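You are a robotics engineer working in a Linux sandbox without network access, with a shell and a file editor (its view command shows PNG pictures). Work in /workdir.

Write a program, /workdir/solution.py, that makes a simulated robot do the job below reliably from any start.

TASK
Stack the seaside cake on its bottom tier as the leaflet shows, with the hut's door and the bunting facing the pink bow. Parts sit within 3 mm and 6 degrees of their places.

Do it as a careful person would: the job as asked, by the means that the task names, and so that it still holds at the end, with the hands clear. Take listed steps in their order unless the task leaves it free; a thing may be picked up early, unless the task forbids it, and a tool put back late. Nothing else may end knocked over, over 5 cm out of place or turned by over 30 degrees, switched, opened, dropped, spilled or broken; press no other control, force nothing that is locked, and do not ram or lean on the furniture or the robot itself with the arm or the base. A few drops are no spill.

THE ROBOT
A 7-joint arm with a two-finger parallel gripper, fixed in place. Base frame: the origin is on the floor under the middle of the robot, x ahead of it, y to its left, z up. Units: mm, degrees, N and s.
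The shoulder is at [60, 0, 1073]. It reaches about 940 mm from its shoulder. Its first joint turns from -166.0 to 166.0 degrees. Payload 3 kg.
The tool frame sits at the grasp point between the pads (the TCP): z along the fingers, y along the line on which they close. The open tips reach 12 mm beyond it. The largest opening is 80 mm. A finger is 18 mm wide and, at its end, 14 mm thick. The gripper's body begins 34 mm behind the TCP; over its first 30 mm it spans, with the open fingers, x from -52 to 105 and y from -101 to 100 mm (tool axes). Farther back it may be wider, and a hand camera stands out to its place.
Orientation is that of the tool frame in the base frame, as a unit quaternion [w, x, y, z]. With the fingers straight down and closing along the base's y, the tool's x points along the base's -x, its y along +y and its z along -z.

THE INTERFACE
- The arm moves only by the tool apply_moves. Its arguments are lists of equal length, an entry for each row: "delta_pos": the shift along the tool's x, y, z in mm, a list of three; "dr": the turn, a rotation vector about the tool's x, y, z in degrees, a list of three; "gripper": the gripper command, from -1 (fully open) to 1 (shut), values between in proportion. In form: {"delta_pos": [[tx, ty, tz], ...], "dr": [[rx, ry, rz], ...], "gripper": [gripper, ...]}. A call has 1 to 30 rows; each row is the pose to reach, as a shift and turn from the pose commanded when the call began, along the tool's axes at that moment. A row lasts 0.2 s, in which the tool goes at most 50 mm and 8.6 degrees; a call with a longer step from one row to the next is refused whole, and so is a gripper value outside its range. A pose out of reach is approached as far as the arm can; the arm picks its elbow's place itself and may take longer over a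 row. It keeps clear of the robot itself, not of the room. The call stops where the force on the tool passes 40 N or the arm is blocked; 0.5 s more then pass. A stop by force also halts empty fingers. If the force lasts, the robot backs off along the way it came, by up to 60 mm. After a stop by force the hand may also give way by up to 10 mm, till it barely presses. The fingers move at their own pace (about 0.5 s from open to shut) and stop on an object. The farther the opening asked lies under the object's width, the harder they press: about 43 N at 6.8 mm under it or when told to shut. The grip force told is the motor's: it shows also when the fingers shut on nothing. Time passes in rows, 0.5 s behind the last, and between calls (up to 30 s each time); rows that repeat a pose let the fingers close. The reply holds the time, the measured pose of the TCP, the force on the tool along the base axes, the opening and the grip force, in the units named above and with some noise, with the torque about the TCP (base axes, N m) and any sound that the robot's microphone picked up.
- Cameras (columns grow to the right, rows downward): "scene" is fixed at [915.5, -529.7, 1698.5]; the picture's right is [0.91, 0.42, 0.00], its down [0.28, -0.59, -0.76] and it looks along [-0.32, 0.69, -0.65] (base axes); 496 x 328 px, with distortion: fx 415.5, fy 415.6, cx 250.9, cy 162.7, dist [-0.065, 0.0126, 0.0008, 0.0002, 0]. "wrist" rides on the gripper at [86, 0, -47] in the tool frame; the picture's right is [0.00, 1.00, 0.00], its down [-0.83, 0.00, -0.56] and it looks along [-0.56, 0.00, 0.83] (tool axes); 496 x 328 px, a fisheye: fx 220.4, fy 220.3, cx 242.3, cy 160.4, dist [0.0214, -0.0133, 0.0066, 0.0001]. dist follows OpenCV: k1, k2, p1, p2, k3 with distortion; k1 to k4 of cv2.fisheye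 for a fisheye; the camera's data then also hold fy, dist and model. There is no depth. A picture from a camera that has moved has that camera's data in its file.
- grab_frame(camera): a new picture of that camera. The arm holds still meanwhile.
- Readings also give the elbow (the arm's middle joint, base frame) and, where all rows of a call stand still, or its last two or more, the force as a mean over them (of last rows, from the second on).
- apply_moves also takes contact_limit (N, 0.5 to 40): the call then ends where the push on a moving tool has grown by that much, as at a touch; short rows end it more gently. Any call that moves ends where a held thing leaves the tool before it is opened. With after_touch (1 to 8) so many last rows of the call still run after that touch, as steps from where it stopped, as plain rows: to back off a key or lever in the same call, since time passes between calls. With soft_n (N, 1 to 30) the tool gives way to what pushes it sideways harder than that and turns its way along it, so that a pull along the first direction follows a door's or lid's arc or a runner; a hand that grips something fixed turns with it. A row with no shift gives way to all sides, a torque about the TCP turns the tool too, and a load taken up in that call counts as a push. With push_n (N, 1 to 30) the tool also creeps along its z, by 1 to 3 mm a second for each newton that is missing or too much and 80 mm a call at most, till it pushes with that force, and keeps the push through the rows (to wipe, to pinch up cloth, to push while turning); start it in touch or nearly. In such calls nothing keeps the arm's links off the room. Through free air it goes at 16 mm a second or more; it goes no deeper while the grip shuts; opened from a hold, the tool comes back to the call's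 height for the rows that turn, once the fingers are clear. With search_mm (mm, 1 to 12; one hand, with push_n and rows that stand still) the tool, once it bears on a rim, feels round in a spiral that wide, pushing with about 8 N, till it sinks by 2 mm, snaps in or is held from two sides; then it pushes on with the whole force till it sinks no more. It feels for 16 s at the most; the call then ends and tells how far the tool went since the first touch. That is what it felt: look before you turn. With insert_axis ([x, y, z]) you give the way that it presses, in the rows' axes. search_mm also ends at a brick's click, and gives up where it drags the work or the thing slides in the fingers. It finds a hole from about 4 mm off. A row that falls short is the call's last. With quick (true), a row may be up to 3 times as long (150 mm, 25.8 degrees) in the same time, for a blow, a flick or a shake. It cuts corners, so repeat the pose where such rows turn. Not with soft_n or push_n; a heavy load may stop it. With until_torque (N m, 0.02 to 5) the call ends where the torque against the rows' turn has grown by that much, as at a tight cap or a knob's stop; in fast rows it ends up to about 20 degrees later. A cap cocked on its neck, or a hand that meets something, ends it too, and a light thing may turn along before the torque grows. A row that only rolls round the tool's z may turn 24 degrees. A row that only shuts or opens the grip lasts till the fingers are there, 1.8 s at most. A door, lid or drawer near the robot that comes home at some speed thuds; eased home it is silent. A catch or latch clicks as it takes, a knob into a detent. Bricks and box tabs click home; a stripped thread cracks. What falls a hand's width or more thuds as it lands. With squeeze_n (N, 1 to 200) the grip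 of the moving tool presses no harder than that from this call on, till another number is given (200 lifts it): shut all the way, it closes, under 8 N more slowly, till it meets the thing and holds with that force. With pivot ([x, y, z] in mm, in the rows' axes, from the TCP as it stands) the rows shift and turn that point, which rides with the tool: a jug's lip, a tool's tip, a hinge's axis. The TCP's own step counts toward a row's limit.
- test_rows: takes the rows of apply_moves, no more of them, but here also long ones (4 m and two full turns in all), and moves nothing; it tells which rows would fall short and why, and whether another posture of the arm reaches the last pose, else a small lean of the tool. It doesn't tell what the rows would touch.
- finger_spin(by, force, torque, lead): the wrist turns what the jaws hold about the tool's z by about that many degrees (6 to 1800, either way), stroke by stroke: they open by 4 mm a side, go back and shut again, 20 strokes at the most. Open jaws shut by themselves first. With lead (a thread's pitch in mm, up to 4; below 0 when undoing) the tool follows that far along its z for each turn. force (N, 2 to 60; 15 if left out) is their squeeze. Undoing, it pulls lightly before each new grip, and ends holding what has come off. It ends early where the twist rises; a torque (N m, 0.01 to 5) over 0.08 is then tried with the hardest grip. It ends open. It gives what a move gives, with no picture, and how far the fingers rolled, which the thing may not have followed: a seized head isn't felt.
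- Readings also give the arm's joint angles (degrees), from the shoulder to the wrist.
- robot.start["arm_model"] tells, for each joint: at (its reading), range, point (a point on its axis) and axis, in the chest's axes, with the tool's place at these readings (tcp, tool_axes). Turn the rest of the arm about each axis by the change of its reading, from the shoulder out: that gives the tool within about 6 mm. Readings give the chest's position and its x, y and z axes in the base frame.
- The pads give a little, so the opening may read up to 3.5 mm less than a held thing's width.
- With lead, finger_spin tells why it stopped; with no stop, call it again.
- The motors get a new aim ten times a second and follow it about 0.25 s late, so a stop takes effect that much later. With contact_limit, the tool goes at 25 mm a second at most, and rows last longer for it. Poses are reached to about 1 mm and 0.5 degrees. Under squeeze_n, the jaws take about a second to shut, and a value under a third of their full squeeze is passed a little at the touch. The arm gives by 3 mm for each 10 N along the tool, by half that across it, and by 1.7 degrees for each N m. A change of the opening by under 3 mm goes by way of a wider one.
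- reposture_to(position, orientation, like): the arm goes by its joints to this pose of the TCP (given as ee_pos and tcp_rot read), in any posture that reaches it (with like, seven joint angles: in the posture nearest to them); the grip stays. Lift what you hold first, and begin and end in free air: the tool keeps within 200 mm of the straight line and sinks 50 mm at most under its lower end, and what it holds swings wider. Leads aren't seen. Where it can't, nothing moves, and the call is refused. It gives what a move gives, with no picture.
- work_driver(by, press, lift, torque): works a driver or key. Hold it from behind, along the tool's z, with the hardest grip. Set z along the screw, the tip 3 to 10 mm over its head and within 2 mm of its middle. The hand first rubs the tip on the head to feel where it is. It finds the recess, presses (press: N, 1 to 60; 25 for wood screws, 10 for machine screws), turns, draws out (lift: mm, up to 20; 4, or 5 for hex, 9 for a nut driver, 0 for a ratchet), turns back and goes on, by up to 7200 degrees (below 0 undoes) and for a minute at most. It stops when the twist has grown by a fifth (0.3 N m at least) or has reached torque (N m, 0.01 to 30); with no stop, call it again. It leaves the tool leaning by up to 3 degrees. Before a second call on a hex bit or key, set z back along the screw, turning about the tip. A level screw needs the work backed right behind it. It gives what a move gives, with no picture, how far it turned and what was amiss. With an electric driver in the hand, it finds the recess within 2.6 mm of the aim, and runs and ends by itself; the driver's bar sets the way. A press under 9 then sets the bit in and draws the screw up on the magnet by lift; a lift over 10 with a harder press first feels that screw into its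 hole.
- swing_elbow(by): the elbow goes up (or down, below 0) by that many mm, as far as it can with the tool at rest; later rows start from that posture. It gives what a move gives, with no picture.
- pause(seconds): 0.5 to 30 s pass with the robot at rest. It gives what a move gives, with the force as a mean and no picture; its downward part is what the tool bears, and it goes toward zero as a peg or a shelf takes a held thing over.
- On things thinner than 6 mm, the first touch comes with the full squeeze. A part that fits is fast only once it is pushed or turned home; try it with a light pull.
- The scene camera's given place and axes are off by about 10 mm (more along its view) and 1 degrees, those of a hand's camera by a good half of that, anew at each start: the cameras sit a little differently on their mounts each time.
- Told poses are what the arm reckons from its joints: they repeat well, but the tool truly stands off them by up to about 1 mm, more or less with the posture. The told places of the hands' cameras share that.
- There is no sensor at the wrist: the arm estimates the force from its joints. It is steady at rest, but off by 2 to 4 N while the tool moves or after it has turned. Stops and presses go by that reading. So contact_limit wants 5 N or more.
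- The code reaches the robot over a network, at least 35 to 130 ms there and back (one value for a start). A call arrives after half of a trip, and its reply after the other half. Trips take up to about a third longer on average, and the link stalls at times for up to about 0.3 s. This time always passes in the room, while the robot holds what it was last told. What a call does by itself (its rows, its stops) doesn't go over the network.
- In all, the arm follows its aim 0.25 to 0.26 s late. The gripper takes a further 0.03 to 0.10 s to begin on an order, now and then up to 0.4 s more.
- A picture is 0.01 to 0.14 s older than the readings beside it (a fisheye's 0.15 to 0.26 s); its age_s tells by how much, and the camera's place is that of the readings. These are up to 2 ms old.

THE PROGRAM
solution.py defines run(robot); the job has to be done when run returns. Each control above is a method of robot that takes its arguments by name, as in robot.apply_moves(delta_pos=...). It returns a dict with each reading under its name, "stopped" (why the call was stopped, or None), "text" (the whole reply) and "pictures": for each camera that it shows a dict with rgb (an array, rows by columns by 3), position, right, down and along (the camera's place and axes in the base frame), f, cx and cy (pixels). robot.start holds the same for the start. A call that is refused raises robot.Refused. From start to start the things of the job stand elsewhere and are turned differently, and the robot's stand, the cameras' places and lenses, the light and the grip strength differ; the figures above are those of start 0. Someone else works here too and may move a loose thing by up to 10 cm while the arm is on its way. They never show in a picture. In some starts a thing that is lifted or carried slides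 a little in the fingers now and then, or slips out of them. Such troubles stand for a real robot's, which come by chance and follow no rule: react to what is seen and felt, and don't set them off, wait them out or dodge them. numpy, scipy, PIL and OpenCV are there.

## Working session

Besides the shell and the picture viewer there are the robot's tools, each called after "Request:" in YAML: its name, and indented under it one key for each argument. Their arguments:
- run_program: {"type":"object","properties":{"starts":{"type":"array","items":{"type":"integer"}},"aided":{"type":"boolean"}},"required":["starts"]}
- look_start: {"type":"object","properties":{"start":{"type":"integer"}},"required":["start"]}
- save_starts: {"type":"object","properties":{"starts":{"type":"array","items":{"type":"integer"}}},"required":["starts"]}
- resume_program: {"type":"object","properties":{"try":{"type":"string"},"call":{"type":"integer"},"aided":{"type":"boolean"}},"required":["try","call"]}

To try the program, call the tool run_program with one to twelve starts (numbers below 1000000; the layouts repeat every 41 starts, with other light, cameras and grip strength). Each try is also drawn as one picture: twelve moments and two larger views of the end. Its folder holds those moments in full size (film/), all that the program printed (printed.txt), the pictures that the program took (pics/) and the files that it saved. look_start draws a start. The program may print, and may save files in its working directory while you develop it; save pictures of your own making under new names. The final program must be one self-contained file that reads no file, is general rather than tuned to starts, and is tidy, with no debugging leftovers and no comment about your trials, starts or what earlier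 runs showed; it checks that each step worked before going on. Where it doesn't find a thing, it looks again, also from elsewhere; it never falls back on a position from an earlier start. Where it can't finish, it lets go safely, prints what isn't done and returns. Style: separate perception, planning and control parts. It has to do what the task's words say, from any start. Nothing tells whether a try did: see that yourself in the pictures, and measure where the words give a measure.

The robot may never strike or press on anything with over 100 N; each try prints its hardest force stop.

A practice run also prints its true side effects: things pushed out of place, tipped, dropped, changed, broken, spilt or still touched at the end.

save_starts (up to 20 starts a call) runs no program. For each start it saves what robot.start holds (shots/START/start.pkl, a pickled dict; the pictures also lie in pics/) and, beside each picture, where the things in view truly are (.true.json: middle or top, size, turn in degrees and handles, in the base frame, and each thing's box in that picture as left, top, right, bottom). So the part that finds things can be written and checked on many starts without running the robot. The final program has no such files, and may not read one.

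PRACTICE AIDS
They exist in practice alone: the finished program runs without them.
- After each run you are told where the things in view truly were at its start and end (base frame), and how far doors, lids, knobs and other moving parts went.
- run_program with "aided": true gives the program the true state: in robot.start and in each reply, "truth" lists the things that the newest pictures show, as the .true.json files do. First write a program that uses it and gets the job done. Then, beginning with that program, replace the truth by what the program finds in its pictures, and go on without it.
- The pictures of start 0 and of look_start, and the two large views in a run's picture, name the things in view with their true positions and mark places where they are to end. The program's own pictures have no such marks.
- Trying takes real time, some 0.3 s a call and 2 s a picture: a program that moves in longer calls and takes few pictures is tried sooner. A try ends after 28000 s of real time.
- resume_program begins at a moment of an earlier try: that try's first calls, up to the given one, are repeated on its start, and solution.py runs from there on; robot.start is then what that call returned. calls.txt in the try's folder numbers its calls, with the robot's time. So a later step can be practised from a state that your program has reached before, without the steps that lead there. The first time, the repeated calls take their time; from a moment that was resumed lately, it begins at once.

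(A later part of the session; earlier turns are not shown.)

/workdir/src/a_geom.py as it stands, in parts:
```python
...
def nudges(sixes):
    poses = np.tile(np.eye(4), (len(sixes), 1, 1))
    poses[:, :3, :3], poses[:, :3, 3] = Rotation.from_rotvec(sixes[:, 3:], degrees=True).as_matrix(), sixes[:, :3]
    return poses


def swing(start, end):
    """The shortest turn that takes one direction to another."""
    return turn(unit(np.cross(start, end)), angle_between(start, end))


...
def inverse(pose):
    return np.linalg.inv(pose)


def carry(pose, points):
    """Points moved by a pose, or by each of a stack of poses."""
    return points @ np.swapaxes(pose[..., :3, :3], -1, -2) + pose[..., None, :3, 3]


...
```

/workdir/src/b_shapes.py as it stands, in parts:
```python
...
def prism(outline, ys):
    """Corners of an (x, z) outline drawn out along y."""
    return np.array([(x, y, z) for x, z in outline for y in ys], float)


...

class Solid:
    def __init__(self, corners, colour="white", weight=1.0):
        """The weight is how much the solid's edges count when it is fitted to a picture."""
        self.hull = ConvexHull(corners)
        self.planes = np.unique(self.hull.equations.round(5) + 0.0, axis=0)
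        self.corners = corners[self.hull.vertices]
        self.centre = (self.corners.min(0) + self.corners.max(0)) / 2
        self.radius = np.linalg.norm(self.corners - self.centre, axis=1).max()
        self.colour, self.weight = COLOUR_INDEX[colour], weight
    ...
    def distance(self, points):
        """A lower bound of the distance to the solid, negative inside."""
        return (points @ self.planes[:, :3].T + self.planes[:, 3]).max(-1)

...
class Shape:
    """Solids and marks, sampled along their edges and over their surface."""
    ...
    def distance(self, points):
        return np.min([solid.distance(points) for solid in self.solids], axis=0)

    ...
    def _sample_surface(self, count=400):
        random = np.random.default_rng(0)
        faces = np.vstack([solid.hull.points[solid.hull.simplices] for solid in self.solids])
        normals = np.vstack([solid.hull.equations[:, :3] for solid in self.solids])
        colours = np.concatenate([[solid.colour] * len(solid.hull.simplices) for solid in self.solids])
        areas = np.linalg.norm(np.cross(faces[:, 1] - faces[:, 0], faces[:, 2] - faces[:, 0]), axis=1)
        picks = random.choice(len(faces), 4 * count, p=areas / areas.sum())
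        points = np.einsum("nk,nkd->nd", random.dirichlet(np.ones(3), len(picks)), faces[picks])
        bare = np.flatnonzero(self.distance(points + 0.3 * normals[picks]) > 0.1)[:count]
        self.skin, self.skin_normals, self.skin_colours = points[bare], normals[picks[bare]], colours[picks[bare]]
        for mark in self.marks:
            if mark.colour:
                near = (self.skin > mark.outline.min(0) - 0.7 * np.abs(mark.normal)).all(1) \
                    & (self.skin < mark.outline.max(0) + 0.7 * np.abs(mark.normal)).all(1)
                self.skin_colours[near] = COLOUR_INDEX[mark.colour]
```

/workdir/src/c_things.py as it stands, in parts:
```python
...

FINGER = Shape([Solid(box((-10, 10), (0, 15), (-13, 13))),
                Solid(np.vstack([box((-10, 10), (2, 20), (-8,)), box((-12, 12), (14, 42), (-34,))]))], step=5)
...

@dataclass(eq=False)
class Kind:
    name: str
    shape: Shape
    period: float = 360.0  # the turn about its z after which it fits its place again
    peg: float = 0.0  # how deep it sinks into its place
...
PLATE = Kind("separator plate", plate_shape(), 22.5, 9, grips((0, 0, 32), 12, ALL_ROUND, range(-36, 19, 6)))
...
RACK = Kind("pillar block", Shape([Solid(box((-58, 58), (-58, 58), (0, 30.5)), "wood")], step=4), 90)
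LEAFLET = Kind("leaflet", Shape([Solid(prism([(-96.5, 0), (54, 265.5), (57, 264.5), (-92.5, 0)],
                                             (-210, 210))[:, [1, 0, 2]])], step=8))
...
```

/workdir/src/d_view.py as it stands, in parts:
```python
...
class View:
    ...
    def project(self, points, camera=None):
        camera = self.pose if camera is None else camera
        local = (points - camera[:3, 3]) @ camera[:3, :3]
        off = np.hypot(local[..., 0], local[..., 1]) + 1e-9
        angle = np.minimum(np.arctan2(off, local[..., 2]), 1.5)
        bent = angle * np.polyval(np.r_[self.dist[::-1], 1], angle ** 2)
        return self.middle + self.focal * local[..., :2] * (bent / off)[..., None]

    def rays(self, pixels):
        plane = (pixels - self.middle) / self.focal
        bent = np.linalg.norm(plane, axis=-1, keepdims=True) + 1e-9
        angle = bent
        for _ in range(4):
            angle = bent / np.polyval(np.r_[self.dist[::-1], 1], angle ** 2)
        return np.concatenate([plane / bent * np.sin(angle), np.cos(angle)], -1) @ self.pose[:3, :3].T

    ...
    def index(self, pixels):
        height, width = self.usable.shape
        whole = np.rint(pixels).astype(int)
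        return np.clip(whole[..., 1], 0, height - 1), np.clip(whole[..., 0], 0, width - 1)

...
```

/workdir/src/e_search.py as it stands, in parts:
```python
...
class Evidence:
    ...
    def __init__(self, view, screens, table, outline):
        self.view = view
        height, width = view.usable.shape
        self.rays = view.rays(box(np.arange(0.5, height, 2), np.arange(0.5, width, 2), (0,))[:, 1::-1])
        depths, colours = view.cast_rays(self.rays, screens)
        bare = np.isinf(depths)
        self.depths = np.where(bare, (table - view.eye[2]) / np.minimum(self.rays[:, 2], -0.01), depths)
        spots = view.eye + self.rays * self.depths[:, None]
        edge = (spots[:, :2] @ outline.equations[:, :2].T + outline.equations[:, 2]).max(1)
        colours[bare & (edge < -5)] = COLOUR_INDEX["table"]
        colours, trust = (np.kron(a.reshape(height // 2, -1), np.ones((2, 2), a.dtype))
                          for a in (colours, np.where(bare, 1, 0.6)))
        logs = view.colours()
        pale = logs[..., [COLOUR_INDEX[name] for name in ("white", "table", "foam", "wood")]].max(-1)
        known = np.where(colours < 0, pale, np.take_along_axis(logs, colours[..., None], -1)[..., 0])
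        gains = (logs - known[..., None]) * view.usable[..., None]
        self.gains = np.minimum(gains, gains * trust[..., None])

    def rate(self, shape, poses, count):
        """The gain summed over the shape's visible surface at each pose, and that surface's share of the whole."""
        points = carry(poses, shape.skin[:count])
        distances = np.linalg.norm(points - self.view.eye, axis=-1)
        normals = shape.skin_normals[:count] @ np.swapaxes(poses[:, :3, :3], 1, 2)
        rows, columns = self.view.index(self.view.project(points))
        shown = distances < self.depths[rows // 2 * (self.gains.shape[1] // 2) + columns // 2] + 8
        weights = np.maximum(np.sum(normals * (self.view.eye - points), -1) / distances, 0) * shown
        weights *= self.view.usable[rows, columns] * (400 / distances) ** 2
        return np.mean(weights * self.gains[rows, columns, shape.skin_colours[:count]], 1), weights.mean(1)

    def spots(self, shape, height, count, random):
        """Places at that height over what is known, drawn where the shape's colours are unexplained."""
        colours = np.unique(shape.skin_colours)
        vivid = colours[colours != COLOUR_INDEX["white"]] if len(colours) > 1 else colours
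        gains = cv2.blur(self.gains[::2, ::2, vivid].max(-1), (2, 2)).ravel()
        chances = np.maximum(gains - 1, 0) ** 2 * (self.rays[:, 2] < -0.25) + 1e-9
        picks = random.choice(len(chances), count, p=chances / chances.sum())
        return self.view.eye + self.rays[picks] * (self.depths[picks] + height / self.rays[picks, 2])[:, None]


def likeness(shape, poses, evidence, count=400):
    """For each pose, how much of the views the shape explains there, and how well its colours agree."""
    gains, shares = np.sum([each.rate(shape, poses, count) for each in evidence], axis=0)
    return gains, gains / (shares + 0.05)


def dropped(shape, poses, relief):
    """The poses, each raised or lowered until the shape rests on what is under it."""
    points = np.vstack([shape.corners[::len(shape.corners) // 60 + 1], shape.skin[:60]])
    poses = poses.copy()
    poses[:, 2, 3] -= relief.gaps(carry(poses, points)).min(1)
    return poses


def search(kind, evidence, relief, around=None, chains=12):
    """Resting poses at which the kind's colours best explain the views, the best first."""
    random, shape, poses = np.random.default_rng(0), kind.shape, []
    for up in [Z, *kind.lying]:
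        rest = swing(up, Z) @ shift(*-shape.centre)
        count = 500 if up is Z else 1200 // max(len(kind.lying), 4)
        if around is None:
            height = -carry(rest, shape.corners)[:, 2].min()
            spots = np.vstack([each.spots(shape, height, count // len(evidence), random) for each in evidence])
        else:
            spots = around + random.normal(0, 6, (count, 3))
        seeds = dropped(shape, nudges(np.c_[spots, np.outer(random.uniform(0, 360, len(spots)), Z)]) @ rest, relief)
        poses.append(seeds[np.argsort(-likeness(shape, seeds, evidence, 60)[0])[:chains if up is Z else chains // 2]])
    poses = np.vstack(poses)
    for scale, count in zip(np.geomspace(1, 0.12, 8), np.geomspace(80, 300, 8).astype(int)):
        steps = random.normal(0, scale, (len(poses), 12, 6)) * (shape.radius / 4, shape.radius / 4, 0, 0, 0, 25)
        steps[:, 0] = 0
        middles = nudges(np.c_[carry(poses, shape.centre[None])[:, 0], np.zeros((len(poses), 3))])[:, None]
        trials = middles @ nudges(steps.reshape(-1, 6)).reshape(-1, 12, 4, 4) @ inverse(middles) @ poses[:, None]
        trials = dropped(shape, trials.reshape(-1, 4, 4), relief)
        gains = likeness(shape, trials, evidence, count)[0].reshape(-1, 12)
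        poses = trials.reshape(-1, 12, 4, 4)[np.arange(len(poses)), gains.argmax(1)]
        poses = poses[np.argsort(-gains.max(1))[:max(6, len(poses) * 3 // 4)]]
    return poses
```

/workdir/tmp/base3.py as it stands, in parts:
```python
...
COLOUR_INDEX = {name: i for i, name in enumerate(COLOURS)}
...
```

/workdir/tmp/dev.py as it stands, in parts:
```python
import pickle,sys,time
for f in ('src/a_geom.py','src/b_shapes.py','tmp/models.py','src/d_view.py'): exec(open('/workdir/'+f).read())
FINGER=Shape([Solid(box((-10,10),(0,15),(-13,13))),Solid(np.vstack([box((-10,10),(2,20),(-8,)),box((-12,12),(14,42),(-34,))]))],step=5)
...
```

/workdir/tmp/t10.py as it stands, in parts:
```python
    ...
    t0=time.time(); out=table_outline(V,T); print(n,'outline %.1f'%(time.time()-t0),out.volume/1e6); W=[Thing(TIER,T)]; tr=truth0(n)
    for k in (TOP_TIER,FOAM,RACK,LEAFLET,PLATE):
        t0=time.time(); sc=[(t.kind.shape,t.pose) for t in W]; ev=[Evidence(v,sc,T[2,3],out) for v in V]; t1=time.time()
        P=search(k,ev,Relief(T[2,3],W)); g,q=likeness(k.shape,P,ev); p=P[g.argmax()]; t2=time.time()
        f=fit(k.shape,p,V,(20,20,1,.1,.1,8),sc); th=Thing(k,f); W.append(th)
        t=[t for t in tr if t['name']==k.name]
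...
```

```bash
cd /workdir; python3 - <<'E'
s=open('src/e_search.py').read()
old=s[s.index('    def spots(self'):s.index('def likeness')]
s=s.replace(old,'''    def spots(self, colour, heights, random):
        """Places at these heights over what is known, drawn where that colour is unexplained."""
        gains = cv2.blur(self.gains[::2, ::2, colour], (2, 2)).ravel()
        chances = np.maximum(gains - 1, 0) ** 2 * (self.rays[:, 2] < -0.25) + 1e-9
        picks = random.choice(len(chances), len(heights), p=chances / chances.sum())
        return self.view.eye + self.rays[picks] * (self.depths[picks] + heights / self.rays[picks, 2])[:, None]


''')
old=s[s.index('def search('):]
s=s.replace(old,'''def guesses(shape, up, evidence, count, random):
    """Poses with that side up, each of which puts some vivid point of the shape on a pixel of its colour."""
    rest = swing(up, Z)
    vivid = np.flatnonzero(shape.skin_colours != COLOUR_INDEX["white"])
    picks = random.choice(vivid if len(vivid) else len(shape.skin), count)
    poses = nudges(np.outer(random.uniform(0, 360, count), np.r_[0, 0, 0, Z])) @ rest
    anchors = np.einsum("nij,nj->ni", poses[:, :3, :3], shape.skin[picks])
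    heights = anchors[:, 2] - carry(rest, shape.corners)[:, 2].min()
    sources = random.integers(len(evidence), size=count)
    for source, colour in set(zip(sources, shape.skin_colours[picks])):
        these = (sources == source) & (shape.skin_colours[picks] == colour)
        poses[these, :3, 3] = evidence[source].spots(colour, heights[these], random) - anchors[these]
    return poses


def climb(shape, poses, evidence, relief, random):
    """Slides and turns resting poses at random, keeping what explains the views better; the best come first."""
    for scale, count in zip(np.geomspace(1, 0.1, 9), np.geomspace(100, 400, 9).astype(int)):
        steps = random.normal(0, scale, (len(poses), 12, 6)) * (shape.radius / 4, shape.radius / 4, 0, 0, 0, 25)
        steps[:, 0] = 0
        middles = nudges(np.c_[carry(poses, shape.centre[None])[:, 0], np.zeros((len(poses), 3))])[:, None]
        trials = middles @ nudges(steps.reshape(-1, 6)).reshape(-1, 12, 4, 4) @ inverse(middles) @ poses[:, None]
        trials = dropped(shape, trials.reshape(-1, 4, 4), relief)
        gains = likeness(shape, trials, evidence, count)[0].reshape(-1, 12)
        poses = trials.reshape(-1, 12, 4, 4)[np.arange(len(poses)), gains.argmax(1)]
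        poses = poses[np.argsort(-gains.max(1))[:max(6, len(poses) * 3 // 4)]]
    return poses


def search(kind, evidence, relief):
    """Resting poses at which the kind's colours best explain the views, the best first."""
    random, shape, starts = np.random.default_rng(0), kind.shape, []
    for up in [Z, *kind.lying]:
        count, keep = (2000, 20) if up is Z else (2000 // max(len(kind.lying), 4), 6)
        poses = dropped(shape, guesses(shape, up, evidence, count, random), relief)
        starts.append(poses[np.argsort(-likeness(shape, poses, evidence, 80)[0])[:keep]])
    return climb(shape, np.vstack(starts), evidence, relief, random)
''')
open('src/e_search.py','w').write(s)
E
python3 tmp/t10.py | sed 's/np.float64//g'
```

```text
0 outline 0.2 0.9239625
[(147, 0.38, (0.55)), (148, 0.37, (0.55)), (172, 0.31, (0.18)), (170, 0.31, (0.18)), (172, 0.3, (0.18)), (-15, 0.24, (0.35))]
   leaflet 0.4 0.4 0.6 0.38 0.96 p [497.22 623.07 743.66] yaw 148.49 tilt 0.14 [ 1.  -4.4  1.7] 0.55 
   separator plate 0.5 0.5 0.2 0.28 0.31 p [335.9  530.13 849.25] yaw -176.95 tilt 0.02 [-11.    4.9  12.3] 0.15 (array([ -40., -111.]), -61, 0)
1 outline 0.1 0.92385
[(132, 0.32, (0.27)), (132, 0.31, (0.28)), (128, 0.31, (0.22)), (-83, 0.29, (0.17)), (-85, 0.29, (0.18)), (-82, 0.28, (0.16))]
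   leaflet 0.6 0.5 0.7 0.32 1.03 p [467.26 625.76 742.94] yaw 133.23 tilt 0.10 [-2.3 -0.2  1.7] 0.27 
   separator plate 0.5 0.4 0.1 0.2 0.23 p [424.44 490.54 851.02] yaw 88.28 tilt 0.01 [ 6.6 -6.7 -6.2] 0.18 (array([-67., -73.]), -52, 0)
2 outline 0.2 0.9302625
[(-8, 0.33, (0.22)), (-180, 0.3, (0.22)), (-14, 0.29, (0.22)), (-15, 0.28, (0.23)), (-15, 0.27, (0.24)), (-28, 0.22, (0.24))]
   leaflet 0.5 0.5 0.7 0.33 0.67 p [380.68 827.96 752.29] yaw -5.77 tilt 0.02 [-9.7  5.9  2. ] 0.22 
   separator plate 0.4 0.4 0.1 0.01 0.2 p [290.93 970.79 750.96] yaw -137.97 tilt 0.00 [ 2.7 14.3 -0.2] 0.46 (array([ 59., 173.]), -12, 0)
7 outline 0.1 0.9210375
[(141, 0.42, (0.23)), (-90, 0.37, (0.17)), (-88, 0.34, (0.2)), (-83, 0.34, (0.18)), (-85, 0.34, (0.18)), (-103, 0.3, (0.14))]
   leaflet 0.4 0.5 0.7 0.42 1.11 p [502.31 469.88 739.82] yaw 137.74 tilt 0.17 [23.2  5.  -3.3] 0.23 
   separator plate 0.4 0.5 0.2 0.39 0.49 p [435.22 364.91 775.14] yaw -33.99 tilt 0.01 [11.1  4.  -1. ] 0.16 (array([-37., -47.]), -96, 0)
9 outline 0.1 0.9213750000000003
[(136, 0.37, (0.32)), (134, 0.37, (0.32)), (163, 0.33, (0.18)), (167, 0.32, (0.19)), (169, 0.32, (0.2)), (173, 0.3, (0.16))]
   leaflet 0.3 0.4 0.7 0.37 1.07 p [492.09 616.71 733.91] yaw 136.47 tilt 0.16 [-11.4  -2.9   0.8] 0.32 
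   separator plate 0.4 0.4 0.1 0.1 0.13 p [354.02 553.96 842.88] yaw 142.86 tilt 0.01 [  6. -10.  -2.] 0.18 (array([-56., -93.]), 119, 0)
31 outline 0.2 0.9240749999999999
[(140, 0.29, (0.32)), (144, 0.29, (0.31)), (140, 0.29, (0.32)), (-84, 0.22, (0.23)), (-87, 0.21, (0.22)), (-91, 0.19, (0.19))]
   leaflet 0.5 0.5 0.8 0.29 0.92 p [558.81 605.56 743.08] yaw 144.50 tilt 0.16 [-13.7   4.5   4.6] 0.32 
   separator plate 0.4 0.4 0.1 0.18 0.21 p [456.25 449.33 850.87] yaw -78.87 tilt 0.01 [8.  1.  1.7] 0.22 (array([ -63., -112.]), 154, 0)
39 outline 0.1 0.9223875
[(125, 0.33, (0.24)), (125, 0.33, (0.3)), (167, 0.25, (0.22)), (167, 0.25, (0.22)), (165, 0.24, (0.2)), (164, 0.23, (0.23))]
   leaflet 0.4 0.4 0.7 0.33 0.96 p [499.85 623.04 743.89] yaw 124.36 tilt 0.18 [ 2.8 -5.6 -0.2] 0.24 
   separator plate 0.4 0.4 0.1 0.48 0.95 p [375.46 625.96 761.72] yaw -49.22 tilt 0.03 [-4.  33.7 -1. ] 0.43 (array([ -7., -22.]), -104, 0)
```

```bash
cd /workdir; python3 - <<'E'
s=open('src/e_search.py').read()
s=s.replace('''        self.gains = np.minimum(gains, gains * trust[..., None])''','''        self.gains = np.where(gains > 0, gains * trust[..., None], gains * (colours >= 0)[..., None])''')
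s=s.replace('''    vivid = np.flatnonzero(shape.skin_colours != COLOUR_INDEX["white"])
    picks = random.choice(vivid if len(vivid) else len(shape.skin), count)
''','''    upper = shape.skin_normals @ up > -0.3
    vivid = upper & (shape.skin_colours != COLOUR_INDEX["white"])
    picks = random.choice(np.flatnonzero(vivid if vivid.mean() > 0.1 else upper), count)
''')
open('src/e_search.py','w').write(s)
s=open('src/c_things.py').read()
old=s[s.index('LEAFLET = Kind'):s.index('\n\n\n@dataclass(eq=False)\nclass Thing')]
s=s.replace(old,'LEAFLET = Kind("leaflet", leaflet_shape())')
s=s.replace('''FINGER = Shape(''','''def leaflet_shape():
    page = prism([(-96.5, 0), (54, 265.5), (56, 265.5), (-94.5, 0)], (-210, 210))[:, [1, 0, 2]]
    return Shape([Solid(page), Solid(page + 2 * Y, "wood", weight=0)], step=8)


FINGER = Shape(''')
open('src/c_things.py','w').write(s)
E
python3 tmp/t10.py | sed 's/np.float64//g'
```

```text
0 outline 0.2 0.9239625
[(2, 0.38, (0.23)), (-3, 0.34, (0.29)), (-3, 0.33, (0.22)), (18, 0.32, (0.2)), (-9, 0.3, (0.39)), (-18, 0.23, (0.38))]
   leaflet 0.4 0.9 0.9 0.38 0.92 p [570.19 750.83 743.22] yaw -7.58 tilt 0.06 [24.4 11.6 -9.3] 0.23 
   separator plate 0.4 0.4 0.2 0.82 1.5 p [370.11 625.24 760.04] yaw 110.50 tilt 0.03 [-1.2  0.5 -2.2] 0.41 (array([ -6., -16.]), -133, 0)
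1 outline 0.1 0.92385
[(22, 0.27, (0.12)), (3, 0.23, (0.12)), (9, 0.16, (0.08)), (-8, 0.07, (0.12)), (-9, 0.06, (0.13)), (-13, 0.05, (0.12))]
   leaflet 0.4 0.5 0.7 0.27 0.78 p [579.81 665.23 741.07] yaw 20.11 tilt 0.02 [ 0.6 -3.4 -1.4] 0.12 
   separator plate 0.4 0.4 0.1 0.21 1.35 p [458.82 844.49 741.66] yaw -165.01 tilt 0.00 [ 8.8  2.2 -0. ] 0.33 (array([-32., 280.]), 55, 0)
2 outline 0.1 0.9302625
[(-8, 0.32, (0.28)), (13, 0.3, (0.22)), (-28, 0.19, (0.29)), (-12, 0.18, (0.23)), (-29, 0.14, (0.23)), (-28, 0.09, (0.25))]
   leaflet 0.4 0.4 0.7 0.32 0.71 p [431.73 833.1  752.64] yaw -0.49 tilt 0.05 [ 5.8 -9.7  7.4] 0.28 
   separator plate 0.4 0.4 0.2 0.26 0.45 p [229.57 711.05 825.98] yaw 169.66 tilt 0.01 [-1.9  2.6  0.8] 0.21 (array([ -2., -87.]), -64, 0)
7 outline 0.1 0.9210375
[(-85, 0.49, (0.17)), (-86, 0.49, (0.17)), (-83, 0.48, (0.17)), (-86, 0.47, (0.18)), (-86, 0.47, (0.18)), (-69, 0.27, (0.24))]
   leaflet 0.4 0.5 0.7 0.49 1.0 p [521.   553.24 737.34] yaw -84.50 tilt 0.08 [ 3.3 -2.4  0.3] 0.17 
   separator plate 0.4 0.4 0.1 0.36 1.43 p [706.98 481.53 737.72] yaw -179.30 tilt 0.00 [16.2 -7.4  9.2] 0.34 (array([235.,  70.]), 119, 0)
9 outline 0.1 0.9213750000000003
[(-8, 0.4, (0.36)), (-30, 0.21, (0.38)), (-30, 0.14, (0.22)), (-31, 0.14, (0.25)), (-34, 0.11, (0.2)), (-38, 0.09, (0.19))]
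   leaflet 0.5 0.4 0.6 0.4 0.98 p [598.23 737.13 730.74] yaw -28.55 tilt 0.02 [  9.8  18.3 -20.9] 0.36 
   separator plate 0.3 0.4 0.1 0.89 1.87 p [409.99 647.03 732.3 ] yaw 141.10 tilt 0.02 [ 1.3 -0.9 -4.9] 0.8 (array([-0.,  0.]), 117, 0)
31 outline 0.1 0.9240749999999999
[(20, 0.22, (0.25)), (12, 0.17, (0.21)), (12, 0.16, (0.22)), (-67, 0.16, (0.26)), (2, 0.1, (0.2)), (-1, 0.09, (0.19))]
   leaflet 0.3 0.5 0.7 0.22 0.67 p [617.88 643.1  775.31] yaw 13.30 tilt 0.05 [11.7 -1.4 -7.1] 0.25 
   separator plate 0.4 0.5 0.1 0.19 1.35 p [532.25 831.09 745.34] yaw 178.79 tilt 0.00 [-15.8 -15.1  -3.2] 0.24 (array([ 13., 270.]), 52, 0)
39 outline 0.2 0.9223875
[(-46, 0.31, (0.87)), (-46, 0.29, (0.52)), (-47, 0.29, (0.5)), (-48, 0.29, (0.5)), (-49, 0.24, (0.48)), (-80, 0.17, (0.16))]
   leaflet 0.4 0.4 0.7 0.31 0.7 p [640.2  739.65 742.85] yaw -55.83 tilt 0.14 [-35.7  12.3  -9.9] 0.87 
   separator plate 0.4 0.4 0.2 0.95 1.93 p [382.23 647.13 742.  ] yaw 147.44 tilt 0.02 [ 1.6 -0.  -5.4] 0.83 (array([ 0., -1.]), 92, 0)
```

View /workdir/tmp/s.png

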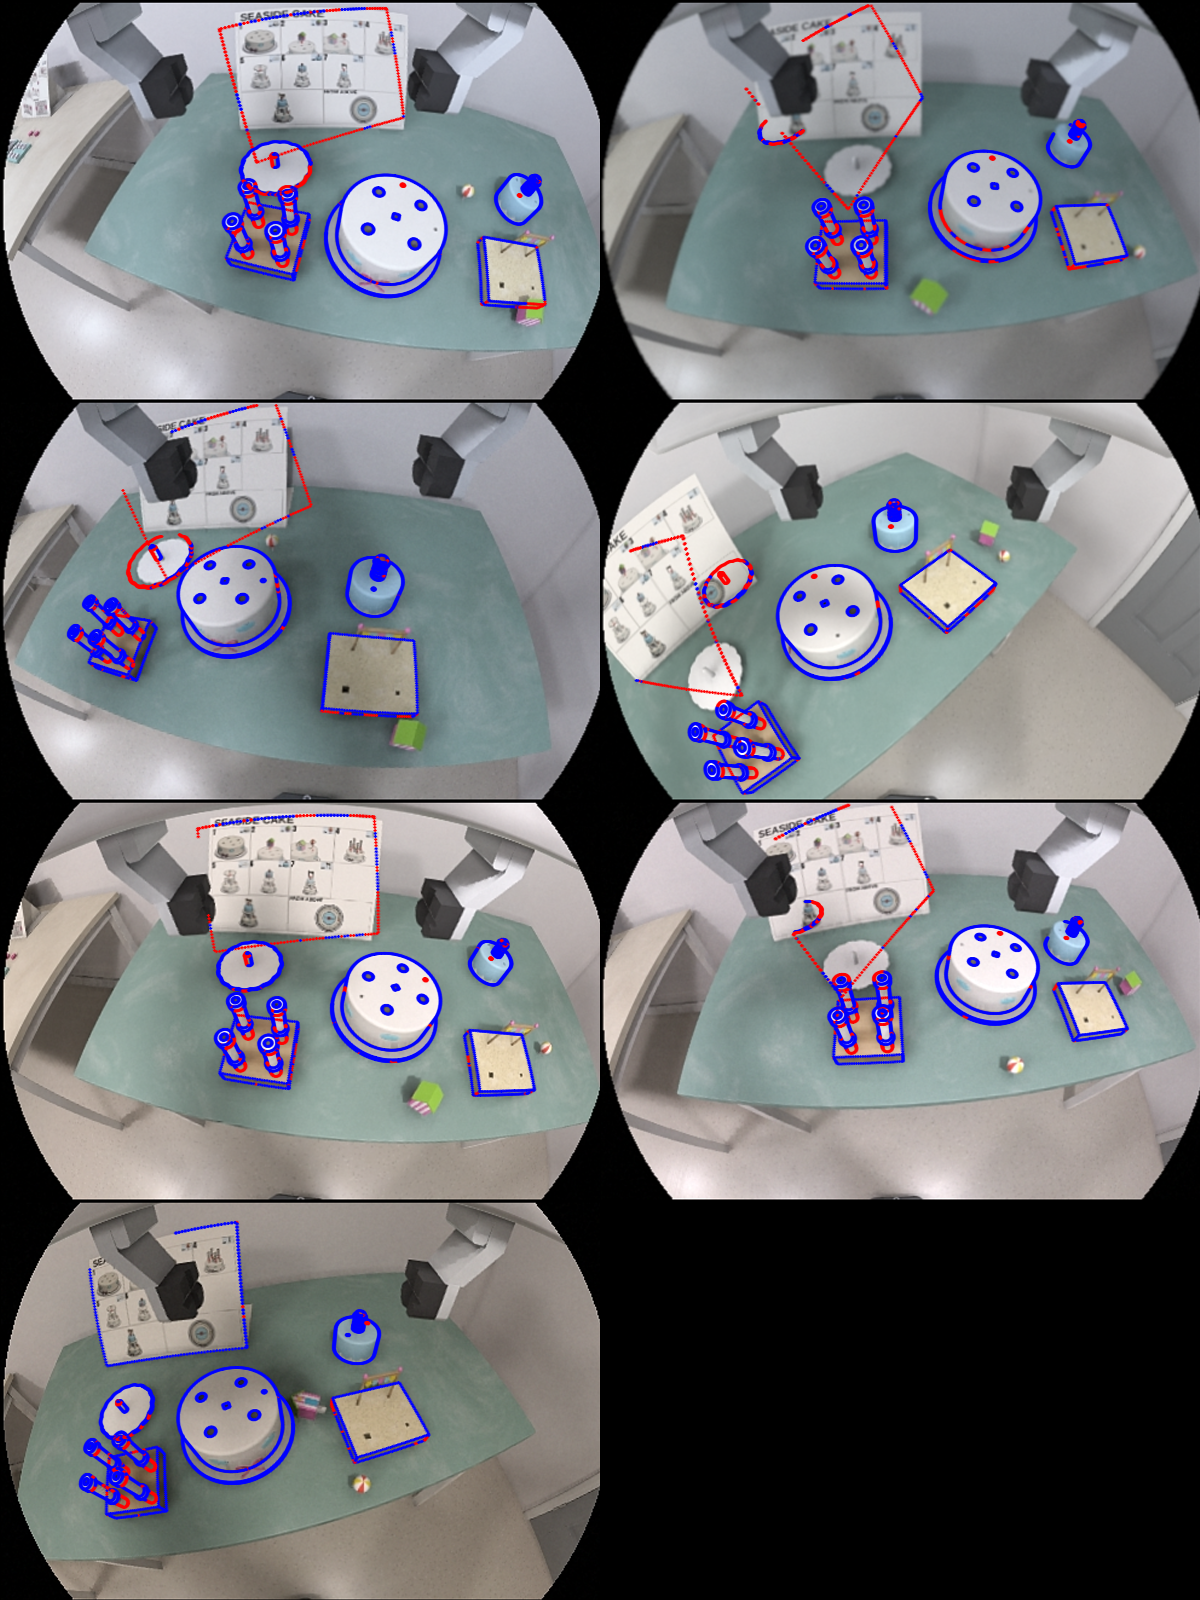

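```bash
cd /workdir; python3 - <<'E'
s=open('src/b_shapes.py').read()
s=s.replace('''picks = random.choice(len(faces), 4 * count, p=areas / areas.sum())''','''picks = random.choice(len(faces), 10 * count, p=areas / areas.sum())''')
s=s.replace('''        bare = np.flatnonzero(self.distance(points + 0.3 * normals[picks]) > 0.1)[:count]
''','''        bare = np.flatnonzero(self.distance(points + 0.3 * normals[picks]) > 0.1)
        bare = bare[spread_out((points + 0.2 * self.radius * normals[picks])[bare], count)]
''')
s=s.replace('''class Solid:''','''def spread_out(points, count):
    """Picks points so that each is as far as can be from those before it."""
    picks, gaps = [], np.full(len(points), np.inf)
    for _ in range(count):
        picks.append(gaps.argmax())
        gaps = np.minimum(gaps, np.sum((points - points[picks[-1]]) ** 2, axis=1))
    return picks


class Solid:''')
s=s.replace("spread_out((points + 0.2 * self.radius * normals[picks])[bare], count)","spread_out((points + 0.04 * self.radius * normals[picks])[bare], count)")
open('src/b_shapes.py','w').write(s)
s=open('src/e_search.py').read()
old=s[s.index('    def rate('):s.index('    def spots(')]
s=s.replace(old,'''    def rate(self, shape, poses, count):
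        """For each pose: the gain over the shape's silhouette, the gain left over just round it, and its size."""
        points, colours = carry(poses, shape.skin[:count]), shape.skin_colours[:count]
        distances = np.linalg.norm(points - self.view.eye, axis=-1)
        normals = shape.skin_normals[:count] @ np.swapaxes(poses[:, :3, :3], 1, 2)
        pixels, middles = self.view.project(points), self.view.project(carry(poses, shape.centre[None]))
        rows, columns = self.view.index(pixels)
        shown = distances < self.depths[rows // 2 * (self.gains.shape[1] // 2) + columns // 2] + 8
        areas = np.maximum(np.sum(normals * (self.view.eye - points), -1) / distances, 0) * (400 / distances) ** 2
        areas *= shown * self.view.usable[rows, columns]
        inner = self.gains[rows, columns, colours]
        outer = self.gains[(*self.view.index(middles + 1.3 * (pixels - middles)), colours)]
        beyond = 1.3 ** 2 * np.maximum(outer, 0) - np.maximum(inner, 0)
        return np.mean(areas * inner, 1), np.mean(areas * beyond, 1), areas.mean(1)

''')
s=s.replace('''    gains, shares = np.sum([each.rate(shape, poses, count) for each in evidence], axis=0)
    return gains, gains / (shares + 0.05)''','''    gains, beyond, sizes = np.sum([each.rate(shape, poses, count) for each in evidence], axis=0)
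    gains = gains - np.maximum(beyond, 0)
    return gains, gains / (sizes + 0.03)''')
open('src/e_search.py','w').write(s)
s=open('tmp/t10.py').read()
s=s.replace("LEAFLET,PLATE):\n","PLATE,LEAFLET):\n").replace("(20,20,1,.1,.1,8),sc)","(20,20,1,.1,.1,8),sc,blurs=(6,4,2.5,1.5,1))")
open('tmp/t10.py','w').write(s)
E
python3 tmp/t10.py | sed 's/np.float64//g'
```

```text
0 outline 0.1 0.9239625
   separator plate 0.3 0.4 0.1 0.94 2.0 p [376.34 640.73 743.41] yaw 176.80 tilt 0.03 [-0.9 -1.4 -2.7] 0.81 (array([ 0., -0.]), -67, 0)
[(-33, 0.35, (0.83)), (-32, 0.35, (0.83)), (-32, 0.34, (0.83)), (-30, 0.34, (0.83)), (-29, 0.34, (0.83)), (-27, 0.33, (0.83))]
   leaflet 0.3 0.4 0.6 0.35 0.9 p [592.68 781.34 744.97] yaw -32.03 tilt 0.08 [-7.5 -7.9  0.6] 0.83 
1 outline 0.1 0.92385
   separator plate 0.3 0.3 0.1 0.94 2.0 p [492.26 560.54 741.75] yaw -127.59 tilt 0.04 [-0.   0.6 -5.4] 0.76 (array([ 1., -3.]), 92, 0)
[(-47, 0.32, (0.7)), (-47, 0.32, (0.7)), (-45, 0.31, (0.7)), (-48, 0.31, (0.7)), (-44, 0.31, (0.7)), (-42, 0.3, (0.7))]
   leaflet 0.3 0.4 0.5 0.32 0.89 p [598.02 754.81 741.93] yaw -46.43 tilt 0.15 [-7.9 -5.8  0.3] 0.7 
2 outline 0.1 0.9302625
   separator plate 0.3 0.4 0.1 0.8 1.95 p [233.18 798.41 751.07] yaw 145.90 tilt 0.04 [-3.1  0.3 -5.5] 0.82 (array([1., 0.]), -88, 0)
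[(-41, 0.29, (0.89)), (-41, 0.28, (0.89)), (-40, 0.28, (0.89)), (-38, 0.28, (0.89)), (-35, 0.27, (0.89)), (-39, 0.26, (0.89))]
   leaflet 0.3 0.5 0.6 0.29 0.79 p [437.49 910.79 752.23] yaw -41.05 tilt 0.12 [-7.6 -6.3 -0.3] 0.89 
7 outline 0.1 0.9210375
   separator plate 0.3 0.4 0.1 1.31 2.08 p [471.54 410.35 738.07] yaw 110.75 tilt 0.03 [-2.6  0.4 -5.7] 0.78 (array([-0., -2.]), 49, 0)
[(-43, 0.44, (0.82)), (-42, 0.44, (0.82)), (-42, 0.43, (0.82)), (-42, 0.43, (0.82)), (-45, 0.43, (0.82)), (-45, 0.43, (0.82))]
   leaflet 0.3 0.5 0.7 0.44 0.98 p [627.3  605.31 738.15] yaw -42.07 tilt 0.05 [-2.8 -4.1  0.9] 0.82 
9 outline 0.1 0.9213750000000003
   separator plate 0.4 0.6 0.1 0.85 1.94 p [410.2  647.02 732.2 ] yaw 157.60 tilt 0.03 [ 0.1 -0.3  5.5] 0.83 (array([0., 0.]), 134, 0)
[(-44, 0.36, (0.86)), (-43, 0.36, (0.86)), (-47, 0.35, (0.86)), (-48, 0.35, (0.86)), (-42, 0.35, (0.86)), (-29, 0.3, (0.86))]
   leaflet 0.4 0.7 0.8 0.36 0.91 p [609.09 756.45 732.9 ] yaw -43.44 tilt 0.04 [-8.2 -7.2  0.7] 0.86 
31 outline 0.1 0.9240749999999999
   separator plate 0.4 0.5 0.1 0.78 1.9 p [521.2  560.98 744.93] yaw 71.57 tilt 0.02 [-0.3 -0.8 -0.4] 0.73 (array([ 2., -0.]), -55, 0)
[(-37, 0.27, (0.86)), (-37, 0.27, (0.86)), (-36, 0.27, (0.86)), (-37, 0.27, (0.86)), (-34, 0.27, (0.86)), (-40, 0.25, (0.86))]
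   leaflet 0.3 0.5 0.6 0.27 0.86 p [666.17 762.67 745.42] yaw -35.65 tilt 0.10 [-2.5 -6.4  1.4] 0.86 
39 outline 0.1 0.9223875
   separator plate 0.3 0.4 0.1 0.89 1.97 p [382.31 647.15 741.92] yaw 144.87 tilt 0.02 [ 0.   1.2 -4. ] 0.84 (array([ 0., -1.]), 90, 0)
[(-57, 0.35, (0.87)), (-55, 0.35, (0.87)), (-57, 0.35, (0.87)), (-54, 0.35, (0.87)), (-56, 0.35, (0.88)), (-58, 0.34, (0.87))]
   leaflet 0.4 0.6 0.7 0.35 0.88 p [640.29 739.8  742.52] yaw -55.83 tilt 0.10 [-7.6 -6.4  0.8] 0.87 
```

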